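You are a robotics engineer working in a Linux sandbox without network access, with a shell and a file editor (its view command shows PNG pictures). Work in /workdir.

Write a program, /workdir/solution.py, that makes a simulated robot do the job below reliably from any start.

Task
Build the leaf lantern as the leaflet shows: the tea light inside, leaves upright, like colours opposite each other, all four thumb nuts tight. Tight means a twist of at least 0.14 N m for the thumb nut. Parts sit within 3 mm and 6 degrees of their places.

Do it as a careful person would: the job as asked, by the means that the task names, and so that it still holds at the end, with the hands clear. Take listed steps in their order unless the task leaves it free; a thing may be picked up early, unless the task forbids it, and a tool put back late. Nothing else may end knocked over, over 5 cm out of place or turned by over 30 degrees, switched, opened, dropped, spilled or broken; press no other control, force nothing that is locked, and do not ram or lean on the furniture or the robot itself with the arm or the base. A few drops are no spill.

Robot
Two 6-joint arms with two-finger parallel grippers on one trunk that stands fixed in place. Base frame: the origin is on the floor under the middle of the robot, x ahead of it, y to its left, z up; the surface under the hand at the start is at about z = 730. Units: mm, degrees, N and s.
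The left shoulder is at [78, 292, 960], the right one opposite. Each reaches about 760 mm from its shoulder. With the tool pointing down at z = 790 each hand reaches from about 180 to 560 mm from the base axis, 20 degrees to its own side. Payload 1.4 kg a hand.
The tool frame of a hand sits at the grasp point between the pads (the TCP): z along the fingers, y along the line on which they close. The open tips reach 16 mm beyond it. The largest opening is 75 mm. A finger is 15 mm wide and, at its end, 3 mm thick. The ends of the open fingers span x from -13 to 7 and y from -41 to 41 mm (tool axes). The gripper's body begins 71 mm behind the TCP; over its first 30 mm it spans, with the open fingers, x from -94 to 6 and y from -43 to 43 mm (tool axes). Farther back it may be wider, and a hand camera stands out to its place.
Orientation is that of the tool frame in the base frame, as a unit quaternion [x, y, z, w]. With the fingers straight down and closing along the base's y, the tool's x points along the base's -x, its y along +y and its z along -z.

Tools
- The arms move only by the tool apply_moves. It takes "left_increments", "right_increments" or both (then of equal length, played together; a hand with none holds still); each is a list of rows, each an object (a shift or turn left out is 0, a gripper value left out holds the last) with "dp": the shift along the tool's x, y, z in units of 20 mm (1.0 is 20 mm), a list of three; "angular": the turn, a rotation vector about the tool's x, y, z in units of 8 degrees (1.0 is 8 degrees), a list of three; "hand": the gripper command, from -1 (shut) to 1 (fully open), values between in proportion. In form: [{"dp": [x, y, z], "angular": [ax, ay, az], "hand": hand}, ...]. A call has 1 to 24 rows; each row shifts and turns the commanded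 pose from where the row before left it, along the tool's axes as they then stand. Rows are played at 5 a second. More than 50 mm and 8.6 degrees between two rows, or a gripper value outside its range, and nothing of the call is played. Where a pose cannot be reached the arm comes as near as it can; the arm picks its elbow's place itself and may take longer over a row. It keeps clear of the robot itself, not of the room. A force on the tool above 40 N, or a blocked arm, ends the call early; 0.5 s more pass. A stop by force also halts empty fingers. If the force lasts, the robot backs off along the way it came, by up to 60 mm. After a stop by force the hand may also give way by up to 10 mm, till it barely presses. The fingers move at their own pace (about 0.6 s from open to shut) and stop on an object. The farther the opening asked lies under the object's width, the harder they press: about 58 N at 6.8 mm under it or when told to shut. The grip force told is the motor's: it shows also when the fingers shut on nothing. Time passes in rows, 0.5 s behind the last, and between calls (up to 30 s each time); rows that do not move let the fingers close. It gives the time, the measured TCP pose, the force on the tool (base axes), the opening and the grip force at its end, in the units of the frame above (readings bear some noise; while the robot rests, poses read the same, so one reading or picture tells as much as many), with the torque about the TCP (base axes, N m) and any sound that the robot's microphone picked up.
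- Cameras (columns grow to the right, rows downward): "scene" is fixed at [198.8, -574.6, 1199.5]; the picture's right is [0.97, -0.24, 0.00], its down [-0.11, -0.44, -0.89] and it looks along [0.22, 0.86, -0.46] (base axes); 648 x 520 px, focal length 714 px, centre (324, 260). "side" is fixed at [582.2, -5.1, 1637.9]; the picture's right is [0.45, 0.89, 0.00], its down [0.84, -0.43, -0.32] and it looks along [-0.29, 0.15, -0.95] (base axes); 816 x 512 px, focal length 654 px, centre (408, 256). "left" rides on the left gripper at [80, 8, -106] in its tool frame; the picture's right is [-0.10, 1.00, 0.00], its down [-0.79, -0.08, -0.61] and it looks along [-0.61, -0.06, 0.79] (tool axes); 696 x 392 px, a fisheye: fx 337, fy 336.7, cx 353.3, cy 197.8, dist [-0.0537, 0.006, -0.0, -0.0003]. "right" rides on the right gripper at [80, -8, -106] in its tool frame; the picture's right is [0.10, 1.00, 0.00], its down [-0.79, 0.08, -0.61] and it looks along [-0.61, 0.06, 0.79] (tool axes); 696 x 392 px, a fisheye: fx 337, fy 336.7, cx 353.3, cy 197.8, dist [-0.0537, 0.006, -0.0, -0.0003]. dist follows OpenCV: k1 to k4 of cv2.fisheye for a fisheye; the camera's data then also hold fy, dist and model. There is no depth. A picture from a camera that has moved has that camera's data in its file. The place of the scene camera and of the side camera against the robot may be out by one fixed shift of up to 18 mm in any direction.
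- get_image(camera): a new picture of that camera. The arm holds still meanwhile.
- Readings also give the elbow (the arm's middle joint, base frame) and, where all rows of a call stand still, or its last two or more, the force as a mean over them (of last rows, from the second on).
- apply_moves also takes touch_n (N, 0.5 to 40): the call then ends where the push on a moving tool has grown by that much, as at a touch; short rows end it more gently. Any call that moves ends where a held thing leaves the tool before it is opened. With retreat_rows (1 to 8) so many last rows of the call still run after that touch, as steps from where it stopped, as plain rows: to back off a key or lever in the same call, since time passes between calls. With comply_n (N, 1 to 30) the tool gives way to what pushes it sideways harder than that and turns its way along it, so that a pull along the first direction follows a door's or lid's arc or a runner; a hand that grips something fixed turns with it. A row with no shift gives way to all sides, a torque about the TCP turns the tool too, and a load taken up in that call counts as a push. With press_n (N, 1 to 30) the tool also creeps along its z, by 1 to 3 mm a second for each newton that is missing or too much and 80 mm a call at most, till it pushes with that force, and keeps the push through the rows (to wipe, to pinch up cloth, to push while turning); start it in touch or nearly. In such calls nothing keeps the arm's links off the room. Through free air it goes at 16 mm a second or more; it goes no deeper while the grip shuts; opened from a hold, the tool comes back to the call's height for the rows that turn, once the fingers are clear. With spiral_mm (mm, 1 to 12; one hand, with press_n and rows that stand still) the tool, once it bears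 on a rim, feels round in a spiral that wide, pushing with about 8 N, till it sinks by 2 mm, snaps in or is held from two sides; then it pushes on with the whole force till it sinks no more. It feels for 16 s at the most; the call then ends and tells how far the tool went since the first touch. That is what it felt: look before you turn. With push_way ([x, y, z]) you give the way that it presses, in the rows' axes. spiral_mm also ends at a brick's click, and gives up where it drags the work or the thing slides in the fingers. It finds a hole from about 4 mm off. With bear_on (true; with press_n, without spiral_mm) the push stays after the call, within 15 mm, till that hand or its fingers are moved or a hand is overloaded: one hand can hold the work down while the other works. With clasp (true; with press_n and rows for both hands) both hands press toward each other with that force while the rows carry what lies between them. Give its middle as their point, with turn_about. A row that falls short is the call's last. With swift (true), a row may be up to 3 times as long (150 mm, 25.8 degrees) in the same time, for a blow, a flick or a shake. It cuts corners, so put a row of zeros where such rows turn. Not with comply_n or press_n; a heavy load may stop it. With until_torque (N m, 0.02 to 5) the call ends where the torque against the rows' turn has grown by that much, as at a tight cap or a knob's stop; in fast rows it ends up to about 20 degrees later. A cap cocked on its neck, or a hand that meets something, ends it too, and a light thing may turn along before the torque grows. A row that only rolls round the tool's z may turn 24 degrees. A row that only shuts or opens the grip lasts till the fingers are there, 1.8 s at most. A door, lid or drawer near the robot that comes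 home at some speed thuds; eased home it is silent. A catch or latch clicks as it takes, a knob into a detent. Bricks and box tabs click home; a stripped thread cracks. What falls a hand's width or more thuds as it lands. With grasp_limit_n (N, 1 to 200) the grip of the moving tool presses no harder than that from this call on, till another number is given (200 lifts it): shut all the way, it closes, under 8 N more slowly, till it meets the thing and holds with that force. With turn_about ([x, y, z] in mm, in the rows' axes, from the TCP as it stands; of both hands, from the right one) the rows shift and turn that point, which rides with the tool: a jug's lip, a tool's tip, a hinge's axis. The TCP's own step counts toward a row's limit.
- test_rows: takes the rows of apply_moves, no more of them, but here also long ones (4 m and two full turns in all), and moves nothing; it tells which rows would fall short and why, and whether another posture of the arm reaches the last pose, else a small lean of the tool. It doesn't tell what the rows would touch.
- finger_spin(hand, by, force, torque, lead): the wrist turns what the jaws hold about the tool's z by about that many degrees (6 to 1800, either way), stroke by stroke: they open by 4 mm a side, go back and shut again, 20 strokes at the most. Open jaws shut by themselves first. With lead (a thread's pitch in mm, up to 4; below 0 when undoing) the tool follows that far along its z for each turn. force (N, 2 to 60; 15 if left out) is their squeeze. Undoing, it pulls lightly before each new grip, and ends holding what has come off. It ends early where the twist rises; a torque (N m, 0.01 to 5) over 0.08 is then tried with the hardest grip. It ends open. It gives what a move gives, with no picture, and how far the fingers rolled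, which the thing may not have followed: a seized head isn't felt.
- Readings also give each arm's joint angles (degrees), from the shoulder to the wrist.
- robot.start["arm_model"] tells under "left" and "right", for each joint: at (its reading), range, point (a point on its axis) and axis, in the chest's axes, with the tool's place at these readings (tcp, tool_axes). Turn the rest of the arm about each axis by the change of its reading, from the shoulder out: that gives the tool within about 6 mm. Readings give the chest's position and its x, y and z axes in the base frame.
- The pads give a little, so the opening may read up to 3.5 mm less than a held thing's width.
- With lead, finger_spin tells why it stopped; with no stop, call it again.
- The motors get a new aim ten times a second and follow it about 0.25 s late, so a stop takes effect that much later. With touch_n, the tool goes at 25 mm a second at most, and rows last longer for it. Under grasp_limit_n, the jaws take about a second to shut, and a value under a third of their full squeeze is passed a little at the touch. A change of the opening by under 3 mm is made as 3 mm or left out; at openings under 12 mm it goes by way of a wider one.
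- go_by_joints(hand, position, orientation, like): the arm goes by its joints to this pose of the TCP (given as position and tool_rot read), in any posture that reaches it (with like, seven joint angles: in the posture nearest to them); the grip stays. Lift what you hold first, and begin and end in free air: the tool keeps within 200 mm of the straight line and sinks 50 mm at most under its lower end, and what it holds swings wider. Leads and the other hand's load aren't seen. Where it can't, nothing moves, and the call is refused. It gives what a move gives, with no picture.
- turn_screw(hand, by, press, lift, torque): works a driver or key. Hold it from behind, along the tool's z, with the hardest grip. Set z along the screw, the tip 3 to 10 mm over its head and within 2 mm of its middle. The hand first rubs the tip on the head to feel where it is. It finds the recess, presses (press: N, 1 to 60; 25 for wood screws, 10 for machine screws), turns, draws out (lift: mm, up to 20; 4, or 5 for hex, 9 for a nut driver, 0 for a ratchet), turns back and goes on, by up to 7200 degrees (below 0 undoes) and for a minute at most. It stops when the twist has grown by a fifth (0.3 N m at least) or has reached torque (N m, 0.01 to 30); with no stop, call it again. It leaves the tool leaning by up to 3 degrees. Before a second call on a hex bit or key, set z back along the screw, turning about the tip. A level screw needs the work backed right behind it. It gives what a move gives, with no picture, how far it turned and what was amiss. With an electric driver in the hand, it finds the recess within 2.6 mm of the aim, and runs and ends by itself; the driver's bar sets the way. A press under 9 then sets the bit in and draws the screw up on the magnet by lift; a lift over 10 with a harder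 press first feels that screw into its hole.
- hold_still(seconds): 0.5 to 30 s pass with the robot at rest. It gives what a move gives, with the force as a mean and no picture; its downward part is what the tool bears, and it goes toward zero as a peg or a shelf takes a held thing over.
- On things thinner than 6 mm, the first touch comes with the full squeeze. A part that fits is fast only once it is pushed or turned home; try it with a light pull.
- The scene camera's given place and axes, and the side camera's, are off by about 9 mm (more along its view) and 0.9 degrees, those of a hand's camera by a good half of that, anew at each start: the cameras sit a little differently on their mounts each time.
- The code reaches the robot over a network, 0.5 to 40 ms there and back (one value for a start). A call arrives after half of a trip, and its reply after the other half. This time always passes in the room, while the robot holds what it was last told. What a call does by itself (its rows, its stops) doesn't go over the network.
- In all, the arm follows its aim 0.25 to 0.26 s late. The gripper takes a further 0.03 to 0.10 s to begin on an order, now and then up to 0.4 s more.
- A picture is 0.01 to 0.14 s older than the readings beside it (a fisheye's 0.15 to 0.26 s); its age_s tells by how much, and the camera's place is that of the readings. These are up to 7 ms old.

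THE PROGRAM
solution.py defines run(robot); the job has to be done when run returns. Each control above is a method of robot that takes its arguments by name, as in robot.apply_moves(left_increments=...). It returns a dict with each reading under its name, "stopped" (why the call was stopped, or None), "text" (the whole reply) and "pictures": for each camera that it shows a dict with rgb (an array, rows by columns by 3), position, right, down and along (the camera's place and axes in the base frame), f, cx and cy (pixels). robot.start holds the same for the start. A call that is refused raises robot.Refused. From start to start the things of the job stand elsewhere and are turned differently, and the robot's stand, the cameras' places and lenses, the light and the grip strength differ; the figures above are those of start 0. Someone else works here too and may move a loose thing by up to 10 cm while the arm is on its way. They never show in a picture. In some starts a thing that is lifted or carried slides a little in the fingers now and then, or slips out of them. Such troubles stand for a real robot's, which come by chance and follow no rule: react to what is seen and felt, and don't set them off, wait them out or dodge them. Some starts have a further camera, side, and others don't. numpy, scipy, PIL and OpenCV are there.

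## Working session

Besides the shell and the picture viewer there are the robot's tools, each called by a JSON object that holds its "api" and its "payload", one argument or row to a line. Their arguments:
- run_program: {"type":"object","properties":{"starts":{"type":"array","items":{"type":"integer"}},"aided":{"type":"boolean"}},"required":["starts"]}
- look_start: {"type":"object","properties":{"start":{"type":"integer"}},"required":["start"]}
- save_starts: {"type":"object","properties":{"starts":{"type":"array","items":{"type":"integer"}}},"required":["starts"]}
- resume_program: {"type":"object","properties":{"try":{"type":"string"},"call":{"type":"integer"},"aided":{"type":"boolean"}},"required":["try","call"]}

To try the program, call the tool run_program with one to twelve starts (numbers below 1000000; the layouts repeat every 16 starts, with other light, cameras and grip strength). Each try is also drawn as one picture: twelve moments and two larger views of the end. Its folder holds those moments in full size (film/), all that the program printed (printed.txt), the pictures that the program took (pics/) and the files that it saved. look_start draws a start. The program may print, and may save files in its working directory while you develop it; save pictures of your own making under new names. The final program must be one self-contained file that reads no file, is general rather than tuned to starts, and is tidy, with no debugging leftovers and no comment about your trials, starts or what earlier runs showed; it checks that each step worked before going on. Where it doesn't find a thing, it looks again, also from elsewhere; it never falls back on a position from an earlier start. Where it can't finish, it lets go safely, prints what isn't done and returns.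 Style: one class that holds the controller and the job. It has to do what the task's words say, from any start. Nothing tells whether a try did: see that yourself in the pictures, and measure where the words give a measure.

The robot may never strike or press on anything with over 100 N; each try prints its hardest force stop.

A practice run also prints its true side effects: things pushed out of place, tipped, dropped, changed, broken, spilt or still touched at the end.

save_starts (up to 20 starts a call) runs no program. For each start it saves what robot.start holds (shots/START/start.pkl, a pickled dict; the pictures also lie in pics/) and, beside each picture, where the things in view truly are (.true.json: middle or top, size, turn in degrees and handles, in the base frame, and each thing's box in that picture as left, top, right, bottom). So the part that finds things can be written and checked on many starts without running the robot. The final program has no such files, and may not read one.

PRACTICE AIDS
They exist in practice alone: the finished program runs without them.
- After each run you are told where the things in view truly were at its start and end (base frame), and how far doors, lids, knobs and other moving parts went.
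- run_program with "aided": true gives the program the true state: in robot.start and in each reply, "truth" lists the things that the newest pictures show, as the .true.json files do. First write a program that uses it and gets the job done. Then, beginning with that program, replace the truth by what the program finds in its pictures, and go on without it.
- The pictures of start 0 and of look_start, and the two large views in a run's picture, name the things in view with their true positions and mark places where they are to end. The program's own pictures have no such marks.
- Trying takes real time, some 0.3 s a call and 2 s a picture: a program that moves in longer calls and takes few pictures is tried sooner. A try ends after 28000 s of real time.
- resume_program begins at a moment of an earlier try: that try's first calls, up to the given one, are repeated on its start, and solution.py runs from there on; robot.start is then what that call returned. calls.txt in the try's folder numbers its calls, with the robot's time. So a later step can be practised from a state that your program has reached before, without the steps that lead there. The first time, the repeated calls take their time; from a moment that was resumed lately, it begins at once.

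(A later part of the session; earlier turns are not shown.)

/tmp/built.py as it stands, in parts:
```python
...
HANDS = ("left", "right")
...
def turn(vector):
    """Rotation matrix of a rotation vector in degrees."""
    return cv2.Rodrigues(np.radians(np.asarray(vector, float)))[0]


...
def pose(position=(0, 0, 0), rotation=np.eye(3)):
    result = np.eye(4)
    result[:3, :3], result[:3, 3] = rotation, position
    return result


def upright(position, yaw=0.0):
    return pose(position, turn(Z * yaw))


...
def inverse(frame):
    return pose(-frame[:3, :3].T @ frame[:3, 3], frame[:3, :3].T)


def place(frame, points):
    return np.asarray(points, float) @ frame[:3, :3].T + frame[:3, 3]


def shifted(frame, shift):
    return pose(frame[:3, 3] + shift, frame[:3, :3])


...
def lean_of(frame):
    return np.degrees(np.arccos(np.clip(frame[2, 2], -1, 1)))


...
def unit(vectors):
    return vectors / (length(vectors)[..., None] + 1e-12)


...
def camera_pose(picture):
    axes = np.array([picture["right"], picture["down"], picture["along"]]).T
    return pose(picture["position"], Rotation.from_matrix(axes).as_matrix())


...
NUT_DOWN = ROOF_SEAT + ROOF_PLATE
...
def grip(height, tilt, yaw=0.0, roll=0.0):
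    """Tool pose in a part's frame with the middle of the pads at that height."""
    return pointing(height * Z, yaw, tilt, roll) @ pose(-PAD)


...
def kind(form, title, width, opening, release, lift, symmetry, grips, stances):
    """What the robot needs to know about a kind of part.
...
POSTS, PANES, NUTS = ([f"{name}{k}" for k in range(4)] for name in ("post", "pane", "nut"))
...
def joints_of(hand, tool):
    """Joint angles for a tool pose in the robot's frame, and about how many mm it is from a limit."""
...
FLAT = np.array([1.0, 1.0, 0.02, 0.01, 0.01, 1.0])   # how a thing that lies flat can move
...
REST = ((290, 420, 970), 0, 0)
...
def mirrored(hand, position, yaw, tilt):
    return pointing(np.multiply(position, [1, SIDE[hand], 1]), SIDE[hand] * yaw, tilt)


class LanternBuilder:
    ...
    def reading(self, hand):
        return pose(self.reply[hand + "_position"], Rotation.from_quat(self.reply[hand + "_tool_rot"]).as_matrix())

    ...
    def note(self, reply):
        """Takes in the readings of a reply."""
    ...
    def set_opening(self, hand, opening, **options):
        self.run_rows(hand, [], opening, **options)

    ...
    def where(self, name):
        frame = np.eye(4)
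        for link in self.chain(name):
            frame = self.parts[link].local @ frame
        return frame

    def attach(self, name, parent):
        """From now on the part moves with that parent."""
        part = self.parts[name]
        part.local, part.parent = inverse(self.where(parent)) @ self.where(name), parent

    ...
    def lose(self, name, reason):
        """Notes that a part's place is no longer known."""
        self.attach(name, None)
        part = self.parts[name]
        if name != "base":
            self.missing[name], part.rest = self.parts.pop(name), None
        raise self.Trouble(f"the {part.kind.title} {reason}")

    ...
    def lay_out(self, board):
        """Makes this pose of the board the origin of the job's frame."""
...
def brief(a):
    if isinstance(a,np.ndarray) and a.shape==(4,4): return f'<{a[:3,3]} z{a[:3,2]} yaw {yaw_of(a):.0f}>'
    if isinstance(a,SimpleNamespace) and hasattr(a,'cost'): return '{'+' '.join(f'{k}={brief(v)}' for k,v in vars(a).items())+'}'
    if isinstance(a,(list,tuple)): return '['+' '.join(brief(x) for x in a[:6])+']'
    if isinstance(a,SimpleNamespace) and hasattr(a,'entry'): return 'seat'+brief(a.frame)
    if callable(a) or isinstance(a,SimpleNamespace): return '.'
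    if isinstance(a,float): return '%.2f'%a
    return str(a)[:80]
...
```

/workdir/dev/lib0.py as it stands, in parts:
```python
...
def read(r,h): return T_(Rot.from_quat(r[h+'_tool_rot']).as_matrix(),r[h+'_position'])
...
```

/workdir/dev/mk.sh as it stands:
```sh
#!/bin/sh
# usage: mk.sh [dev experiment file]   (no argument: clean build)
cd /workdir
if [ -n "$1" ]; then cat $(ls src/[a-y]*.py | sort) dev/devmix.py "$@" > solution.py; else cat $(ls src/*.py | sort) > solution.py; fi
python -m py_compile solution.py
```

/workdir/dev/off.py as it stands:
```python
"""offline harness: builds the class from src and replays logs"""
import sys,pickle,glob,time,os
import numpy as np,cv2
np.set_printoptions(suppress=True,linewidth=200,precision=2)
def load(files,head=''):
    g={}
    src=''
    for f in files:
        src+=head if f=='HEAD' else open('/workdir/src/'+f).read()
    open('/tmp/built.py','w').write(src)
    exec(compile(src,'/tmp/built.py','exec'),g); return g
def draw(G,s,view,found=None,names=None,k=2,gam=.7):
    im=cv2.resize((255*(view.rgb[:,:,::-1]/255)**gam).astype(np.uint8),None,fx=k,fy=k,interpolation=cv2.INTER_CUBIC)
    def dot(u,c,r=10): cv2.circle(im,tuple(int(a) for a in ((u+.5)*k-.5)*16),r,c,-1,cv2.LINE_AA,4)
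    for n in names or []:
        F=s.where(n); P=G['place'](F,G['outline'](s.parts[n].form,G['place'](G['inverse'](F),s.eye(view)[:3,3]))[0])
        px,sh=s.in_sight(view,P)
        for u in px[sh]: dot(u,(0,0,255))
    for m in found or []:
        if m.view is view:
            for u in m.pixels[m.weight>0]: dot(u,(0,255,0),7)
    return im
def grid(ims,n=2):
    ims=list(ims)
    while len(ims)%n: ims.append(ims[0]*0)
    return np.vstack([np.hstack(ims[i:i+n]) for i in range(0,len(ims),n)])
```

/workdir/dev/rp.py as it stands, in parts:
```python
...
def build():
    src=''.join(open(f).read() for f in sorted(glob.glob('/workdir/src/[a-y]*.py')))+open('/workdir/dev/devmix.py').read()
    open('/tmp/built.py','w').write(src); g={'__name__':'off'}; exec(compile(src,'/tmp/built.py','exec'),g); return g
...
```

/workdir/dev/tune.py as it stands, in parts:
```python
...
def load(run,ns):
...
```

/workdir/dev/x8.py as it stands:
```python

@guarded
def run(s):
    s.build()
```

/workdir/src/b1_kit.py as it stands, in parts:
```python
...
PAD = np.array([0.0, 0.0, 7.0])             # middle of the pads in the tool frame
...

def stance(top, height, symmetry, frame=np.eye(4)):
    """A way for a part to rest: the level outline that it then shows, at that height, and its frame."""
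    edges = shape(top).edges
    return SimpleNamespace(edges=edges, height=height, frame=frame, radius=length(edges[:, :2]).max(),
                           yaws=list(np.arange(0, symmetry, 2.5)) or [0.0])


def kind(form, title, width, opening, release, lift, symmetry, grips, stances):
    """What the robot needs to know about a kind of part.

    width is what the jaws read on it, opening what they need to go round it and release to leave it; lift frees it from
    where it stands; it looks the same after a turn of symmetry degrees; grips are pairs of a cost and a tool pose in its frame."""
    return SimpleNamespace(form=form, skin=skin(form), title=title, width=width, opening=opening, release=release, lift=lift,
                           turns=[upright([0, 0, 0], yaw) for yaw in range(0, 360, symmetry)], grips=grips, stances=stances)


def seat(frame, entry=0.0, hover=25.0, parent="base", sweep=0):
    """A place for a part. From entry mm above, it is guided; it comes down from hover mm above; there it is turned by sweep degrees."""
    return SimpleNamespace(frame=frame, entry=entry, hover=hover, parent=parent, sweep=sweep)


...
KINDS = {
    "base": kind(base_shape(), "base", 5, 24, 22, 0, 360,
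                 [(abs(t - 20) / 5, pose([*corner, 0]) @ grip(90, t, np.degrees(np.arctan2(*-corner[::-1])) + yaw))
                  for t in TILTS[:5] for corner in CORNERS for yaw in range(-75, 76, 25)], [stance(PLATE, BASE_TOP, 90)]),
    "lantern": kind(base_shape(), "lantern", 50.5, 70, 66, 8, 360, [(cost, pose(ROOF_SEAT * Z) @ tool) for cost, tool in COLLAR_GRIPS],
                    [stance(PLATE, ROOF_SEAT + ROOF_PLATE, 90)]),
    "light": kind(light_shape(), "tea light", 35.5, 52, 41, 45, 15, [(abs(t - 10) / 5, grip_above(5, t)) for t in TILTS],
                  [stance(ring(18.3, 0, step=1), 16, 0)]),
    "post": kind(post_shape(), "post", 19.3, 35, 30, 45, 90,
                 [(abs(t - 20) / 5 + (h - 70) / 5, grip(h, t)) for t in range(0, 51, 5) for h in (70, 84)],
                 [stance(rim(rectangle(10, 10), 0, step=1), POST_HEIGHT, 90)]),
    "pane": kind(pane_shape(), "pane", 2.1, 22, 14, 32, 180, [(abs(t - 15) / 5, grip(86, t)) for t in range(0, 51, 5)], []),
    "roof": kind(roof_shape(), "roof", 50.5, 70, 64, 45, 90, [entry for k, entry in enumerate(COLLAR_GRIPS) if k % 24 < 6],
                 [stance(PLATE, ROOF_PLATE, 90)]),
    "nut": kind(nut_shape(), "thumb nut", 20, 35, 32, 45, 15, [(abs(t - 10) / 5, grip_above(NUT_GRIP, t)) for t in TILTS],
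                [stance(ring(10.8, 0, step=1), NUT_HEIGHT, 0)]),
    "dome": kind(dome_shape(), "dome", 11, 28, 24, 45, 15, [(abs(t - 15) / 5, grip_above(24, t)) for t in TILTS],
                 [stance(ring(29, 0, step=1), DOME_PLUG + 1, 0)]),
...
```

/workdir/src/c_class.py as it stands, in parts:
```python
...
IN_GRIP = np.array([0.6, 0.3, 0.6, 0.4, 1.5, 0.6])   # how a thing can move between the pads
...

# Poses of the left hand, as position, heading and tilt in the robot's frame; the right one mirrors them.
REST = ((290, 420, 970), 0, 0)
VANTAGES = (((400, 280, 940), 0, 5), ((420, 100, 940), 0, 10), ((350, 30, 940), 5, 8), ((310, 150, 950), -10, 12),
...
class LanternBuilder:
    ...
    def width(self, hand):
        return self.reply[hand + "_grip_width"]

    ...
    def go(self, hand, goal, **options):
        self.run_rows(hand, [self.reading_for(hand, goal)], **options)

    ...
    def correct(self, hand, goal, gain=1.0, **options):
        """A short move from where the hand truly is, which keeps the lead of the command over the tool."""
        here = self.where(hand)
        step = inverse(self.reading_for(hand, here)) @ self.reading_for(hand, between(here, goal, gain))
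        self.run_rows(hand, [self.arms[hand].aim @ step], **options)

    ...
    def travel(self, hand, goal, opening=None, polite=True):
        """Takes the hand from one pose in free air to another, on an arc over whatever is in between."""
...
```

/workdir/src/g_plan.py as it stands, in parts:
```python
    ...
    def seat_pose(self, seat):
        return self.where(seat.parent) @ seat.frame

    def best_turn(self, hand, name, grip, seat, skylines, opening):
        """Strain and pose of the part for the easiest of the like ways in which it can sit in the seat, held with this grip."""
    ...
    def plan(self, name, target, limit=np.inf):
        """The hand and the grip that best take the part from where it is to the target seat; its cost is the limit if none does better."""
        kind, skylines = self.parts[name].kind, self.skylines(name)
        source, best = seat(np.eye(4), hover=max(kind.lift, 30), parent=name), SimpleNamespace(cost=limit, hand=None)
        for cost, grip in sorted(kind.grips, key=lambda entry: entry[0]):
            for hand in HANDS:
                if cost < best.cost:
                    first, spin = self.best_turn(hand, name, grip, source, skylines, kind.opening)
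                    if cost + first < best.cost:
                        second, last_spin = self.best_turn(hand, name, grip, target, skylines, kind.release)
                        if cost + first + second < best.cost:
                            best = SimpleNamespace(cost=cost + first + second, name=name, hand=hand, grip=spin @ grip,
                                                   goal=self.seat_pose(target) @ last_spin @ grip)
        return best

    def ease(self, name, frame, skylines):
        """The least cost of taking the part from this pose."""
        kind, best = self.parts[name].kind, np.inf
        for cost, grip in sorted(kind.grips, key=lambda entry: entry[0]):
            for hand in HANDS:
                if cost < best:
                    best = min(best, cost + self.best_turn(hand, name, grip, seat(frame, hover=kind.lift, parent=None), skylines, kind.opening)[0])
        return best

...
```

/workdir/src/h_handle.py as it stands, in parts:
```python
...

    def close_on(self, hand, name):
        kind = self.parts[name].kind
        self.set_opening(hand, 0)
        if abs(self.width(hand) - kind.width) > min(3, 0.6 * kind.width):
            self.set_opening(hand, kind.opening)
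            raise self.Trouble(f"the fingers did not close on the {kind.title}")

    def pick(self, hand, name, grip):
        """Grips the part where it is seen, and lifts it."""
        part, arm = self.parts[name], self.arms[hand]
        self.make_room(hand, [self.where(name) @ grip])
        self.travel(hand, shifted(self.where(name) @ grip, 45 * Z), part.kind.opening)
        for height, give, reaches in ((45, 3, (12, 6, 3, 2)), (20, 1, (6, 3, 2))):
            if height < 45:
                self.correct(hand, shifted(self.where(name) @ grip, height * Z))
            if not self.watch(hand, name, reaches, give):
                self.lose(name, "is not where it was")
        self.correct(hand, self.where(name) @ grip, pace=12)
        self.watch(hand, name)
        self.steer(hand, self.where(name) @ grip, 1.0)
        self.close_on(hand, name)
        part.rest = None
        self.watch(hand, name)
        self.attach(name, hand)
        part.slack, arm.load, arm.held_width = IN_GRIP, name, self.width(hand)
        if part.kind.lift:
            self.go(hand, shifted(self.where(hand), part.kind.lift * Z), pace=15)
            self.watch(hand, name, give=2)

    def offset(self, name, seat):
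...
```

```bash
cd /workdir; cat > dev/dry.py <<'EOF'
"""kinematic dry run of the planners: dry.py layout..."""
from rp import *
import json
class Fake:
    def __init__(s,start): s.start=start; s.n=0
def truth_of(L):
    T={}
    for f in glob.glob(f'/workdir/shots/{L}/pics/*.true.json'):
        d=json.load(open(f))
        for t in (d if isinstance(d,list) else d['things']): T[(t['name'],tuple(t['centre']))]=t
    return list(T.values())
class Dry(Dev):
    def keep(s,*a,**k): pass
    def mark(s,t=''): pass
    def survey(s): pass
    def run_rows(s,hand,aims,opening=None,**k):
        A=s.arms[hand]; r=dict(s.reply)
        for a in aims:
            m=joints_of(hand,a)[1]
            if m<0: print('   REACH',hand,'%.0f'%m,brief(a))
        if aims: A.aim=aims[-1]; r[hand+'_position']=A.aim[:3,3]; r[hand+'_tool_rot']=Rotation.from_matrix(A.aim[:3,:3]).as_quat()
        if opening is not None: r[hand+'_grip_width']=opening
        s.note(r)
        return bool(k.get('until_torque'))
    def close_on(s,hand,name): s.set_opening(hand,s.parts[name].kind.width)
    def watch(s,hand,name,*a,**k):
        if name in NUTS and s.parts[name].parent=='base': s.parts[name].local=pose([*s.parts[name].local[:2,3],NUT_DOWN])
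        return True
    def pick(s,hand,name,grip):
        s.out.append(f"{name}:{hand[0]}{lean_of(grip@np.diag([-1,1,-1,1])):.0f}"); super().pick(hand,name,grip)
    def set_aside(s,*a): s.out.append('ASIDE'); super().set_aside(*a)
    def lookout(s,*a):
        r=super().lookout(*a)
        if r is None: s.out.append('(blind)')
        return r
    def plan_stroke(s,n):
        r=super().plan_stroke(n); s.out.append(f"[{r[0][0]}{r[2]-r[3]:.0f}]"); return r
    def choose_site(s):
        r=super().choose_site(); s.out.append(f"site{place(inverse(s.where('platform')),r[:3,3])[:2].round()} board{r[:2,3].round()}"); return r
    def attempt(s,step,*a):
        try: return step(*a)
        except s.Trouble as e: s.out.append('TROUBLE '+str(e)); raise
def make(L):
    st=pickle.load(open(f'/workdir/shots/{L}/start.pkl','rb')); s=Dry(Fake(st)); s.out=[]; tr=truth_of(L)
    b=[t for t in tr if 'board' in t['name']][0]['centre']; o=np.array([b[0],b[1],739.])
    for h in HANDS:
        s.arms[h].mount=inverse(s.reading(h))@camera_pose(st['pictures'][h]); s.run_rows(h,[mirrored(h,*REST)],75)
    s.lay_out(pose(o)); k=0; s.red={'pane0','pane3'}
    for t in tr:
        p=np.r_[(t['centre']-o)[:2],0]; n={'battery tea light':'light','lantern dome':'dome','lantern roof':'roof','thumb nut':f'nut{k}'}.get(t['name'])
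        k+=t['name']=='thumb nut'
        if n: s.parts[n]=s.missing.pop(n); s.parts[n].local=upright(p,t['yaw']); s.parts[n].slack=FLAT
    for n in list(s.missing):
        s.out.append('guess '+n); s.parts[n]=s.missing.pop(n); s.parts[n].local=upright([-110,-130+40*len(s.missing),0]); s.parts[n].slack=FLAT
    return s,o
if __name__=='__main__':
    for L in sys.argv[1:]:
        s,o=make(L); t=time.time()
        try: s.build()
        except s.Trouble: pass
        print(L,o[:2],'%.0fs'%(time.time()-t),*s.out,flush=True)
EOF
cd dev; (timeout 550 python dry.py 0 2 4 6 8 10 12 14 > /tmp/o1 2>&1 & timeout 550 python dry.py 1 3 5 7 9 11 13 15 >/tmp/o2 2>&1; wait); cat /tmp/o1 /tmp/o2
```

```text
0 [350. 122.] 39s site[395.  20.] board[  45. -102.] light:l10 base:l20 post3:l30 post1:l20 post0:l20 post2:l20 pane0:r30 pane1:l20 pane2:r15 pane3:r15 roof:l20 nut0:r10 [r170] nut2:l10 [l170] nut3:l40 [l170] nut1:r15 [r170] base:l20 dome:l15
Traceback (most recent call last):
  File "/workdir/dev/dry.py", line 58, in <module>
    s,o=make(L); t=time.time()
        ~~~~^^^
  File "/workdir/dev/dry.py", line 45, in make
    b=[t for t in tr if 'board' in t['name']][0]['centre']; o=np.array([b[0],b[1],739.])
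      ~~~~~~~~~~~~~~~~~~~~~~~~~~~~~~~~~~~~~~~^^^
IndexError: list index out of range
   REACH right -2 <[ 576.76 -264.81  876.7 ] z[ 0.03  0.26 -0.97] yaw -89>
1 [450. -28.] 46s site[375. -40.] board[-75. -12.] light:r20 ASIDE nut1:l10 ASIDE nut2:l10 ASIDE nut3:r10 base:r20 post3:l40 post2:l20 post1:l20 post0:l20 pane0:r15 pane1:r15 pane2:r15 pane3:r15 roof:l20 nut3:r10 [r170] nut2:l10 [l170] nut1:l10 [l170] nut0:r0 [r170] base:r30 dome:r30
3 [400.  22.] 47s site[395. -40.] board[ -5. -62.] light:r20 ASIDE nut1:r10 base:r20 post2:l40 post3:l20 post1:l20 post0:l20 pane0:r20 pane1:r15 pane2:r15 pane3:r15 roof:l20 nut1:r10 [r170] nut0:l10 [l170] ASIDE nut3:r15 nut3:r20 [l140] nut2:r15 [r170] base:r20 dome:r20
Traceback (most recent call last):
  File "/workdir/dev/dry.py", line 58, in <module>
    s,o=make(L); t=time.time()
        ~~~~^^^
  File "/workdir/dev/dry.py", line 45, in make
    b=[t for t in tr if 'board' in t['name']][0]['centre']; o=np.array([b[0],b[1],739.])
      ~~~~~~~~~~~~~~~~~~~~~~~~~~~~~~~~~~~~~~~^^^
IndexError: list index out of range
```

```bash
cd /workdir/dev; python - <<'EOF'
s=open('dry.py').read()
s=s.replace("b=[t for t in tr if 'board' in t['name']][0]['centre']; o=np.array([b[0],b[1],739.])",
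"o=np.array([*{0:(350,122),7:(350,122),1:(450,-28),2:(450,-28),3:(400,22),4:(400,-28),13:(400,-28),5:(500,22),6:(350,-28),8:(450,22),9:(400,72),10:(450,122),11:(500,-78),12:(500,-28),15:(500,-28),14:(350,22)}[int(L)%16],739.])")
open('dry.py','w').write(s)
EOF
(timeout 550 python dry.py 2 4 6 8 10 12 14 > /tmp/o1 2>&1 & timeout 550 python dry.py 5 7 9 11 13 15 >/tmp/o2 2>&1; wait); cat /tmp/o1 /tmp/o2
```

```text
   REACH right -2 <[ 576.76 -264.81  876.7 ] z[ 0.03  0.26 -0.97] yaw -89>
2 [450. -28.] 46s site[375. -40.] board[-75. -12.] light:r20 ASIDE nut1:l10 ASIDE nut2:r10 ASIDE nut3:r10 base:r20 post3:l40 post2:l20 post1:l20 post0:l20 pane0:r15 pane1:r15 pane2:r15 pane3:r15 roof:l20 nut2:r10 [r170] nut0:l10 [l170] nut1:l10 [l170] nut3:r0 [r170] base:r30 dome:r30
4 [400. -28.] 36s site[455. -28.] board[55.  0.] light:r20 (blind) post0:r25 post3:l30 post2:l30 post1:l20 pane3:r45 pane2:r30 pane1:r15 pane0:r15 roof:l20 nut3:r20 [r130] nut1:l30 [l170] nut2:l30 [l100] nut0:r30 [r170] dome:r20
6 [350. -28.] 44s site[405. -28.] board[55.  0.] ASIDE light:l30 light:l20 post0:r20 post3:l20 post2:l20 post1:l20 pane0:r25 pane1:r20 pane2:r15 pane3:r15 roof:l20 nut1:r10 [r170] nut3:r10 [l170] nut0:l30 [l150] nut2:r0 [r170] dome:r10
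   REACH right -0 <[ 576.77 -215.39  876.52] z[ 0.03  0.34 -0.94] yaw -89>
8 [450.  22.] 38s site[375. -40.] board[-75. -62.] light:r30 ASIDE nut0:l30 ASIDE nut2:r10 base:r20 post2:l40 post3:l20 post1:l20 post0:l20 pane0:r15 pane1:r15 pane2:r15 pane3:r20 roof:l20 nut2:r30 [r170] nut1:l10 [l170] nut0:l10 [l170] nut3:l10 [r170] base:r30 dome:r30
10 [450. 122.] 41s site[375.  20.] board[ -75. -102.] light:l20 ASIDE nut0:l30 ASIDE nut2:l10 ASIDE nut3:r10 base:l20 post1:l25 post0:l20 post2:l20 post3:l20 pane0:r25 pane1:r25 pane2:r20 pane3:r50 roof:l20 nut3:r10 [r170] nut1:l10 [l170] nut0:l10 [l170] nut2:l0 [r170] base:l20 dome:r40
12 [500. -28.] 35s site[415. -40.] board[-85. -12.] light:r30 ASIDE nut0:l10 ASIDE nut1:l10 ASIDE nut2:l10 ASIDE nut3:r10 base:r20 post3:l45 post2:l25 post1:l25 post0:l20 pane0:r25 pane1:r20 ASIDE TROUBLE no hand can take the pane from where it is
14 [350.  22.] 34s site[395. -40.] board[ 45. -62.] light:l20 base:r20 (blind) post0:r25 post2:l20 post3:l20 post1:l20 pane0:r20 pane1:r15 pane2:r15 pane3:r15 roof:l20 nut2:r10 [r170] nut0:l10 [l170] nut1:l40 [l140] nut3:r15 [r170] base:r20 dome:r20
   REACH right -3 <[ 581.79 -216.5   876.01] z[ 0.03  0.5  -0.87] yaw -89>
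5 [500.  22.] 40s site[415. -40.] board[-85. -62.] ASIDE nut1:r10 ASIDE nut2:l10 ASIDE nut3:l10 ASIDE dome:r10 base:r20 light:r20 post2:l45 post3:l25 post1:l25 post0:l20 pane0:r25 pane1:r20 pane2:r30 ASIDE TROUBLE no hand can take the pane from where it is
7 [350. 122.] 48s site[395.  20.] board[  45. -102.] ASIDE dome:r20 base:l20 ASIDE light:r0 light:r20 post3:l30 post1:l20 post0:l20 post2:l20 pane0:r30 pane1:l20 pane2:r15 pane3:r15 roof:l20 nut2:l20 [r170] nut1:l10 [l170] nut0:l10 [l170] nut3:r15 [r170] base:l20 dome:l20
9 [400.  72.] 39s site[415. -40.] board[  15. -112.] light:l30 ASIDE nut1:r10 base:l20 post2:l45 post1:l25 post0:l25 post3:l20 pane0:r25 pane1:r20 pane2:r15 pane3:r15 roof:l20 nut1:r10 [r170] nut2:l10 [l170] nut0:l20 [l130] (blind) nut3:r10 [r170] base:l20 dome:r30
11 [500. -78.] 35s site[415. -40.] board[-85.  38.] light:r30 ASIDE nut0:l40 ASIDE nut1:r10 ASIDE nut3:r10 base:r20 post0:r30 post3:l25 post2:l25 post1:l20 pane1:r25 pane0:r20 ASIDE TROUBLE no hand can take the pane from where it is
13 [400. -28.] 32s site[455. -28.] board[55.  0.] light:r20 (blind) post0:r25 post3:l30 post2:l30 post1:l20 pane3:r45 pane2:r30 pane1:r15 pane0:r15 roof:l20 nut2:r20 [r130] nut0:l10 [l170] nut3:l30 [l100] nut1:r0 [r170] dome:r20
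15 [500. -28.] 36s site[415. -40.] board[-85. -12.] light:r30 ASIDE nut0:l10 ASIDE nut2:r10 ASIDE nut3:r10 base:r20 post3:l45 post2:l25 post1:l25 post0:l20 pane0:r25 pane1:r20 ASIDE TROUBLE no hand can take the pane from where it is
```

```bash
cd /workdir; python - <<'EOF'
import re
def sub(f,a,b,n=1):
    s=open('src/'+f).read(); assert s.count(a)>=1,(f,a); open('src/'+f,'w').write(s.replace(a,b) if n==0 else s.replace(a,b,n))
sub('b1_kit.py','''def stance(top''','''def squared(tool):
    """The grip that this one turns into once the part is free to lie flat against the pads."""
    pads = tool @ pose(PAD)
    return pose(pads[:3, 3], turn(np.degrees(np.cross(pads[:3, 1], unit(pads[:3, 1] * [1, 1, 0])))) @ pads[:3, :3]) @ pose(-PAD)


def stance(top''')
sub('b1_kit.py','''def kind(form, title, width, opening, release, lift, symmetry, grips, stances):''','''def kind(form, title, width, opening, release, rise, lift, symmetry, grips, stances):''')
sub('b1_kit.py','''width is what the jaws read on it, opening what they need to go round it and release to leave it; lift frees it from
    where it stands; it looks the same after a turn of symmetry degrees; grips are pairs of a cost and a tool pose in its frame."""''',
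'''width is what the jaws read on it, opening what they need to go round it and release to leave it; they come down to it from
    rise mm above; lift frees it from where it stands; it looks the same after a turn of symmetry degrees; grips are pairs of a
    cost and a tool pose in its frame."""''')
sub('b1_kit.py','release=release, lift=lift,','release=release, rise=rise, lift=lift,')
sub('b1_kit.py','"base", 5, 24, 22, 0, 360','"base", 5, 24, 22, 55, 0, 360')
sub('b1_kit.py','50.5, 70, 66, 8, 360','50.5, 70, 66, 35, 8, 360')
sub('b1_kit.py','35.5, 52, 41, 45, 15','35.5, 52, 41, 45, 45, 15')
sub('b1_kit.py','19.3, 35, 30, 45, 90','19.3, 35, 30, 48, 45, 90')
sub('b1_kit.py','''2.1, 22, 14, 32, 180, [(abs(t - 15) / 5, grip(86, t)) for t in range(0, 51, 5)], []),''','''2.1, 22, 14, 30, 30, 180,
                 [(abs(t - 15) / 5, grip(86, t)) for t in range(0, 51, 5)]
                 + [(abs(t - 15) / 5 + 4 + abs(roll), grip(90, t, 0, roll)) for t in (5, 15, 25) for roll in range(-15, 16, 2)], []),''')
sub('b1_kit.py','50.5, 70, 64, 45, 90','50.5, 70, 64, 45, 45, 90')
sub('b1_kit.py','20, 35, 32, 45, 15','20, 35, 32, 45, 45, 15')
sub('b1_kit.py','11, 28, 24, 45, 15','11, 28, 24, 45, 45, 15')
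sub('g_plan.py','hover=max(kind.lift, 30), parent=name','hover=kind.rise, parent=name')
sub('g_plan.py','self.best_turn(hand, name, grip, target, skylines, kind.release)','self.best_turn(hand, name, squared(grip), target, skylines, kind.release)')
sub('g_plan.py','goal=self.seat_pose(target) @ last_spin @ grip)','goal=self.seat_pose(target) @ last_spin @ squared(grip))')
sub('g_plan.py','seat(frame, hover=kind.lift, parent=None)','seat(frame, hover=kind.rise, parent=None)')
sub('h_handle.py','''    def close_on(self, hand, name):
        kind = self.parts[name].kind
        self.set_opening(hand, 0)
        if abs(self.width(hand) - kind.width) > min(3, 0.6 * kind.width):''','''    def close_on(self, hand, name, squeeze=FULL_SQUEEZE):
        kind = self.parts[name].kind
        self.set_opening(hand, 0, grasp_limit_n=squeeze)
        if not -min(3, 0.6 * kind.width) < self.width(hand) - kind.width < 4.5:''')
sub('h_handle.py','''        self.travel(hand, shifted(self.where(name) @ grip, 45 * Z), part.kind.opening)
        for height, give, reaches in ((45, 3, (12, 6, 3, 2)), (20, 1, (6, 3, 2))):
            if height < 45:
                self.correct(hand, shifted(self.where(name) @ grip, height * Z))
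            if not self.watch(hand, name, reaches, give):
                self.lose(name, "is not where it was")
''','''        self.travel(hand, shifted(self.where(name) @ grip, part.kind.rise * Z), part.kind.opening)
        for share, give, reaches in ((1, 3, (12, 6, 3, 2)), (0.45, 1, (6, 3, 2))):
            if share < 1:
                self.correct(hand, shifted(self.where(name) @ grip, share * part.kind.rise * Z))
            if not self.watch(hand, name, reaches, give):
                self.lose(name, "is not where it was")
''')
sub('h_handle.py','''        self.close_on(hand, name)
        part.rest = None
        self.watch(hand, name)
        self.attach(name, hand)
        part.slack, arm.load, arm.held_width = IN_GRIP, name, self.width(hand)
        if part.kind.lift:
            self.go(hand, shifted(self.where(hand), part.kind.lift * Z), pace=15)
            self.watch(hand, name, give=2)
''','''        askew = abs(grip[2, 1]) > 0.03
        self.close_on(hand, name, 10 if askew else FULL_SQUEEZE)
        part.rest = None
        self.watch(hand, name)
        self.attach(name, hand)
        part.slack, arm.load, arm.held_width = IN_GRIP, name, min(self.width(hand), part.kind.width)
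        if part.kind.lift:
            self.go(hand, shifted(self.where(hand), part.kind.lift * Z), pace=15)
            if askew:
                self.run_rows(hand, [], grasp_limit_n=FULL_SQUEEZE)
                part.local = inverse(squared(inverse(part.local)))
            self.watch(hand, name, give=2)
''')
sub('c_class.py','''
# Poses of the left hand''','''FULL_SQUEEZE = 200

# Poses of the left hand''')
s=open('dev/dry.py').read().replace("def close_on(s,hand,name):","def close_on(s,hand,name,*a):").replace("""{lean_of(grip@np.diag([-1,1,-1,1])):.0f}")""","""{lean_of(grip@np.diag([-1,1,-1,1])):.0f}"+(f"r{np.degrees(grip[2,1]):.0f}" if abs(grip[2,1])>.01 else ''))""")
open('dev/dry.py','w').write(s)
open('dev/ed.py','w').write('''def sub(f,a,b,n=1):
    f='/workdir/'+(f if '/' in f else 'src/'+f); s=open(f).read(); assert s.count(a)>=1,(f,a); assert n==0 or s.count(a)==1,('many',f,a); open(f,'w').write(s.replace(a,b))
''')
EOF
cd dev; (timeout 550 python dry.py 1 12 > /tmp/o1 2>&1 & timeout 550 python dry.py 5 11 >/tmp/o2 2>&1; wait); cat /tmp/o1 /tmp/o2
```

```text
1 [450. -28.] 46s site[375. -40.] board[-75. -12.] light:r20 ASIDE nut1:l10 ASIDE nut2:l10 ASIDE nut3:r10 base:r20 post3:l40 post2:l20 post1:l20 post0:l20 pane0:r15 pane1:r15 pane2:r15 pane3:r15 roof:l20 nut3:r10 [r170] nut2:l10 [l170] nut1:l10 [l170] nut0:r0 [r170] base:r30 dome:r30
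12 [500. -28.] 43s site[415. -40.] board[-85. -12.] light:r30 ASIDE nut0:l10 ASIDE nut1:l10 ASIDE nut2:l10 ASIDE nut3:r10 base:r20 post3:l45 post2:l25 post1:l25 post0:l20 pane0:r25 pane1:r20 pane2:r16r-5 pane3:r21r-15 roof:l30 nut3:r10 [r170] nut1:l10 [l170] nut0:l20 [l130] nut2:l20 [r170] base:r30 dome:r40
5 [500.  22.] 47s site[415. -40.] board[-85. -62.] ASIDE nut1:r10 ASIDE nut2:l10 ASIDE nut3:l10 ASIDE dome:r10 base:l20 light:r20 post2:l45 post3:l25 post1:l25 post0:l20 pane0:r25 pane1:r20 pane2:r30 pane3:r21r-15 roof:l20 nut1:r40 [r170] nut2:l10 [l170] nut3:l20 [l130] nut0:l20 [r170] base:r40 dome:r40
11 [500. -78.] 41s site[415. -40.] board[-85.  38.] light:r30 ASIDE nut0:l40 ASIDE nut1:r10 ASIDE nut3:r10 base:r20 post0:r30 post3:l25 post2:l25 post1:l20 pane1:r25 pane0:r20 pane3:r21r15 pane2:r16r5 roof:l30 nut2:r10 [r170] nut0:l10 [l170] nut1:r20 [l130] nut3:r10 [r170] base:r30 dome:r30
```

```bash
cd /workdir; sed -i 's/for roll in range(-15, 16, 2)/for roll in range(-19, 20, 2)/' src/b1_kit.py; sh dev/mk.sh dev/x8.py
```

```text
(no output)
```

{"api": "run_program", "payload": {
  "starts": [6,4,1,12]
}}

```text
start 6: the program ran to its end; ended at 122 s after 38 calls; force stops 0; side effects: none; picture: runs/020_start6/film.png
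truly, at the start (base frame, mm): battery tea light middle [191.0, 38.0, 755.0], turned -123.0 degrees; grooved post middle [300.0, 287.0, 789.0], turned -90.0 degrees; lantern pane middle [344.0, -263.0, 788.0], turned -90.0 degrees; grooved post middle [300.0, 232.0, 789.0], turned -90.0 degrees; lantern pane middle [434.0, -263.0, 788.0], turned -90.0 degrees; grooved post middle [300.0, 177.0, 789.0], turned -90.0 degrees; lantern pane middle [479.0, -263.0, 788.0], turned -90.0 degrees; grooved post middle [300.0, 122.0, 789.0], turned -90.0 degrees; lantern pane middle [389.0, -263.0, 788.0], turned -90.0 degrees; lantern roof middle [417.0, 218.0, 749.0], turned 92.0 degrees; lantern dome middle [249.0, -386.0, 757.0], turned -15.0 degrees; thumb nut middle [299.0, 58.0, 746.0], turned -121.0 degrees; thumb nut middle [284.0, -33.0, 746.0], turned 175.0 degrees; thumb nut middle [302.0, -87.0, 746.0], turned 162.0 degrees; thumb nut middle [245.0, -35.0, 746.0], turned -118.0 degrees; lantern work board middle [350.0, -28.0, 745.0], turned -90.0 degrees
truly, at the end (base frame, mm): battery tea light middle [191.0, 38.0, 755.0], turned -123.0 degrees; grooved post middle [300.0, 287.0, 789.0], turned -90.0 degrees; lantern pane middle [344.0, -263.0, 788.0], turned -90.0 degrees; grooved post middle [300.0, 232.0, 789.0], turned -90.0 degrees; lantern pane middle [434.0, -263.0, 788.0], turned -90.0 degrees; grooved post middle [300.0, 177.0, 789.0], turned -90.0 degrees; lantern pane middle [479.0, -263.0, 788.0], turned -90.0 degrees; grooved post middle [300.0, 122.0, 789.0], turned -90.0 degrees; lantern pane middle [389.0, -263.0, 788.0], turned -90.0 degrees; lantern roof middle [417.0, 218.0, 749.0], turned 92.0 degrees; lantern dome middle [249.0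, -386.0, 757.0], turned -15.0 degrees; thumb nut middle [299.0, 58.0, 746.0], turned -121.0 degrees; thumb nut middle [284.0, -33.0, 746.0], turned 175.0 degrees; thumb nut middle [302.0, -87.0, 746.0], turned 162.0 degrees; thumb nut middle [245.0, -35.0, 746.0], turned -118.0 degrees; lantern work board middle [350.0, -28.0, 745.0], turned -90.0 degrees
survey 32; clear 32; bring 32; [!33 the left hand did not get there: out of reach] [!34 the left hand did not get there: out of reach] [!35 the left hand did not get there: out of reach] [!36 the left hand did not get there: out of reach] [!37 the left hand did not get there: out of reach] [!38 the left hand did not get there: out of reach] EXC 38 Trouble('the left hand did not get there: out of reach')
180 s real, 78 cpu

start 4: the program ran to its end; ended at 1057 s after 981 calls; force stops 0; side effects: none; picture: runs/020_start4/film.png
truly, at the start (base frame, mm): battery tea light middle [410.0, -379.0, 755.0], turned -89.0 degrees; grooved post middle [350.0, 287.0, 789.0], turned -90.0 degrees; lantern pane middle [393.0, -263.0, 788.0], turned -90.0 degrees; grooved post middle [350.0, 232.0, 789.0], turned -90.0 degrees; lantern pane middle [483.0, -263.0, 788.0], turned -90.0 degrees; grooved post middle [350.0, 177.0, 789.0], turned -90.0 degrees; lantern pane middle [528.0, -263.0, 788.0], turned -90.0 degrees; grooved post middle [350.0, 122.0, 789.0], turned -90.0 degrees; lantern pane middle [438.0, -263.0, 788.0], turned -90.0 degrees; lantern roof middle [498.0, 178.0, 749.0], turned -53.0 degrees; lantern dome middle [479.0, -161.0, 757.0], turned 86.0 degrees; thumb nut middle [358.0, -102.0, 747.0], turned -28.0 degrees; thumb nut middle [353.0, 43.0, 747.0], turned -167.0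 degrees; thumb nut middle [336.0, -7.0, 746.0], turned 51.0 degrees; thumb nut middle [295.0, -113.0, 746.0], turned -90.0 degrees; lantern work board middle [400.0, -28.0, 745.0], turned -90.0 degrees
truly, at the end (base frame, mm): battery tea light middle [390.0, -38.0, 770.0], turned -131.0 degrees; grooved post middle [453.0, -67.0, 801.0], turned -163.0 degrees; lantern pane middle [374.0, 12.0, 800.0], turned -162.0 degrees; grooved post middle [327.0, -2.0, 801.0], turned 108.0 degrees; lantern pane middle [437.0, -19.0, 800.0], turned 108.0 degrees; grooved post middle [422.0, 28.0, 801.0], turned -162.0 degrees; lantern pane middle [405.0, -82.0, 800.0], turned -162.0 degrees; grooved post middle [358.0, -97.0, 801.0], turned 108.0 degrees; lantern pane middle [343.0, -50.0, 800.0], turned 108.0 degrees; lantern roof middle [390.0, -35.0, 862.0], turned -162.0 degrees; lantern dome middle [478.0, -165.0, 757.0], turned 100.0 degrees; thumb nut middle [329.0, -99.0, 746.0], turned 45.0 degrees; thumb nut middle [354.0, 43.0, 747.0], turned -166.0 degrees; thumb nut middle [423.0, 29.0, 863.0], turned 2.0 degrees; thumb nut middle [358.0, -97.0, 863.0], turned -174.0 degrees; lantern base middle [390.0, -34.0, 803.0], turned -162.0 degrees
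survey 32; light 75; clear 75; bring 98; post0 147; post3 199; post2 248; post1 299; pane3 361; pane2 404; pane1 449; pane0 491; roof 537; nut2 600; tight 749; nut3 782; [!960 the thumb nut does not come tight] [!970 the thumb nut is not seen on its rod] [!974 the thumb nut is not seen on its rod] [!977 the thumb nut is not seen on its rod] [!979 the thumb nut is not seen on its rod] [!981 the thumb nut is not seen on its rod] EXC 981 Trouble('the thumb nut is not seen on its rod')
1678 s real, 110 cpu

start 1: the program ran to its end; ended at 177 s after 140 calls; force stops 1, the hardest at 40 N; side effects: none; picture: runs/020_start1/film.png
truly, at the start (base frame, mm): battery tea light middle [380.0, -340.0, 755.0], turned -19.0 degrees; grooved post middle [400.0, 287.0, 789.0], turned -90.0 degrees; lantern pane middle [443.0, -263.0, 788.0], turned -90.0 degrees; grooved post middle [400.0, 232.0, 789.0], turned -90.0 degrees; lantern pane middle [533.0, -263.0, 788.0], turned -90.0 degrees; grooved post middle [400.0, 177.0, 789.0], turned -90.0 degrees; lantern pane middle [578.0, -263.0, 788.0], turned -90.0 degrees; grooved post middle [400.0, 122.0, 789.0], turned -90.0 degrees; lantern pane middle [488.0, -263.0, 788.0], turned -90.0 degrees; lantern roof middle [512.0, 176.0, 749.0], turned -14.0 degrees; lantern dome middle [302.0, -321.0, 757.0], turned 83.0 degrees; thumb nut middle [341.0, 77.0, 746.0], turned -170.0 degrees; thumb nut middle [342.0, -53.0, 746.0], turned -168.0 degrees; thumb nut middle [403.0, 2.0, 746.0], turned -112.0 degrees; thumb nut middle [393.0, -56.0, 746.0], turned 22.0 degrees; lantern work board middle [450.0, -28.0, 745.0], turned -90.0 degrees
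truly, at the end (base frame, mm): battery tea light middle [516.0, -18.0, 770.0], turned -2.0 degrees; grooved post middle [400.0, 287.0, 789.0], turned -90.0 degrees; lantern pane middle [444.0, -263.0, 788.0], turned -90.0 degrees; grooved post middle [400.0, 232.0, 789.0], turned -90.0 degrees; lantern pane middle [534.0, -263.0, 788.0], turned -90.0 degrees; grooved post middle [400.0, 177.0, 789.0], turned -90.0 degrees; lantern pane middle [579.0, -263.0, 788.0], turned -90.0 degrees; grooved post middle [400.0, 122.0, 789.0], turned -90.0 degrees; lantern pane middle [489.0, -263.0, 788.0], turned -90.0 degrees; lantern roof middle [512.0, 176.0, 749.0], turned -13.0 degrees; lantern dome middle [302.0, -321.0, 757.0], turned 83.0 degrees; thumb nut middle [341.0, 77.0, 746.0], turned -170.0 degrees; thumb nut middle [342.0, -53.0, 746.0], turned -168.0 degrees; thumb nut middle [403.0, 2.0, 746.0], turned -112.0 degrees; thumb nut middle [393.0, -56.0, 746.0], turned 23.0 degrees; lantern base middle [514.0, -18.0, 803.0], turned -94.0 degrees
survey 32; [!127 the right hand did not get there: stopped in row 1 (right hand): the f] [!132 the tea light is not where it was] [!140 no hand can take the tea light from where it is] [!140 no hand can take the tea light from where it is] [!140 no hand can take the tea light from where it is] [!140 no hand can take the tea light from where it is] EXC 140 Trouble('no hand can take the tea light from where it is')
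397 s real, 181 cpu

start 12: the program ran to its end; ended at 836 s after 1049 calls; force stops 3, the hardest at 52 N; side effects: lantern pane2 is still touched; picture: runs/020_start12/film.png
truly, at the start (base frame, mm): battery tea light middle [315.0, -1.0, 752.0], turned -65.0 degrees; grooved post middle [450.0, 287.0, 789.0], turned -90.0 degrees; lantern pane middle [493.0, -263.0, 788.0], turned -90.0 degrees; grooved post middle [450.0, 232.0, 789.0], turned -90.0 degrees; lantern pane middle [583.0, -263.0, 788.0], turned -90.0 degrees; grooved post middle [450.0, 177.0, 789.0], turned -90.0 degrees; lantern pane middle [628.0, -263.0, 788.0], turned -90.0 degrees; grooved post middle [450.0, 122.0, 789.0], turned -90.0 degrees; lantern pane middle [538.0, -263.0, 788.0], turned -90.0 degrees; lantern roof middle [633.0, 274.0, 749.0], turned 91.0 degrees; lantern dome middle [370.0, -250.0, 757.0], turned 64.0 degrees; thumb nut middle [397.0, -30.0, 746.0], turned -91.0 degrees; thumb nut middle [437.0, 9.0, 746.0], turned -136.0 degrees; thumb nut middle [455.0, 52.0, 747.0], turned -15.0 degrees; thumb nut middle [470.0, -133.0, 746.0], turned 7.0 degrees; leaf pane middle [496.0, 458.0, 739.0], turned 0.0 degrees
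truly, at the end (base frame, mm): battery tea light middle [416.0, -54.0, 770.0], turned -148.0 degrees; grooved post middle [414.0, -129.0, 801.0], turned -132.0 degrees; lantern pane middle [448.0, -93.0, 800.0], turned -134.0 degrees; grooved post middle [483.0, -58.0, 802.0], turned -134.0 degrees; lantern pane middle [377.0, -94.0, 800.0], turned 136.0 degrees; grooved post middle [341.0, -60.0, 800.0], turned -133.0 degrees; lantern pane middle [371.0, -28.0, 898.0], turned -139.0 degrees; grooved post middle [411.0, 12.0, 801.0], turned -134.0 degrees; lantern pane middle [447.0, -24.0, 800.0], turned 136.0 degrees; lantern roof middle [631.0, 263.0, 749.0], turned 89.0 degrees; lantern dome middle [349.0, -251.0, 757.0], turned 62.0 degrees; thumb nut middle [338.0, 99.0, 746.0], turned -78.0 degrees; thumb nut middle [331.0, -127.0, 746.0], turned -175.0 degrees; thumb nut middle [500.0, 109.0, 746.0], turned 98.0 degrees; thumb nut middle [434.0, -152.0, 746.0], turned 60.0 degrees; lantern base middle [413.0, -59.0, 802.0], turned -134.0 degrees
survey 32; clear 94; bring 114; light 157; post3 234; post2 277; post1 324; post0 367; pane0 411; pane1 476; pane2 525; [!614 the right hand did not get there: stopped in row 5 (right hand): the f] [!700 the right hand did not get there: stopped in row 3 (right hand): the f] [!798 the pane does not go in] [!817 the right hand did not get there: stopped in row 6 (right hand): the f] [!949 the pane does not go in] [!1049 the pane does not go in] EXC 1049 Trouble('the pane does not go in')
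1388 s real, 147 cpu
```

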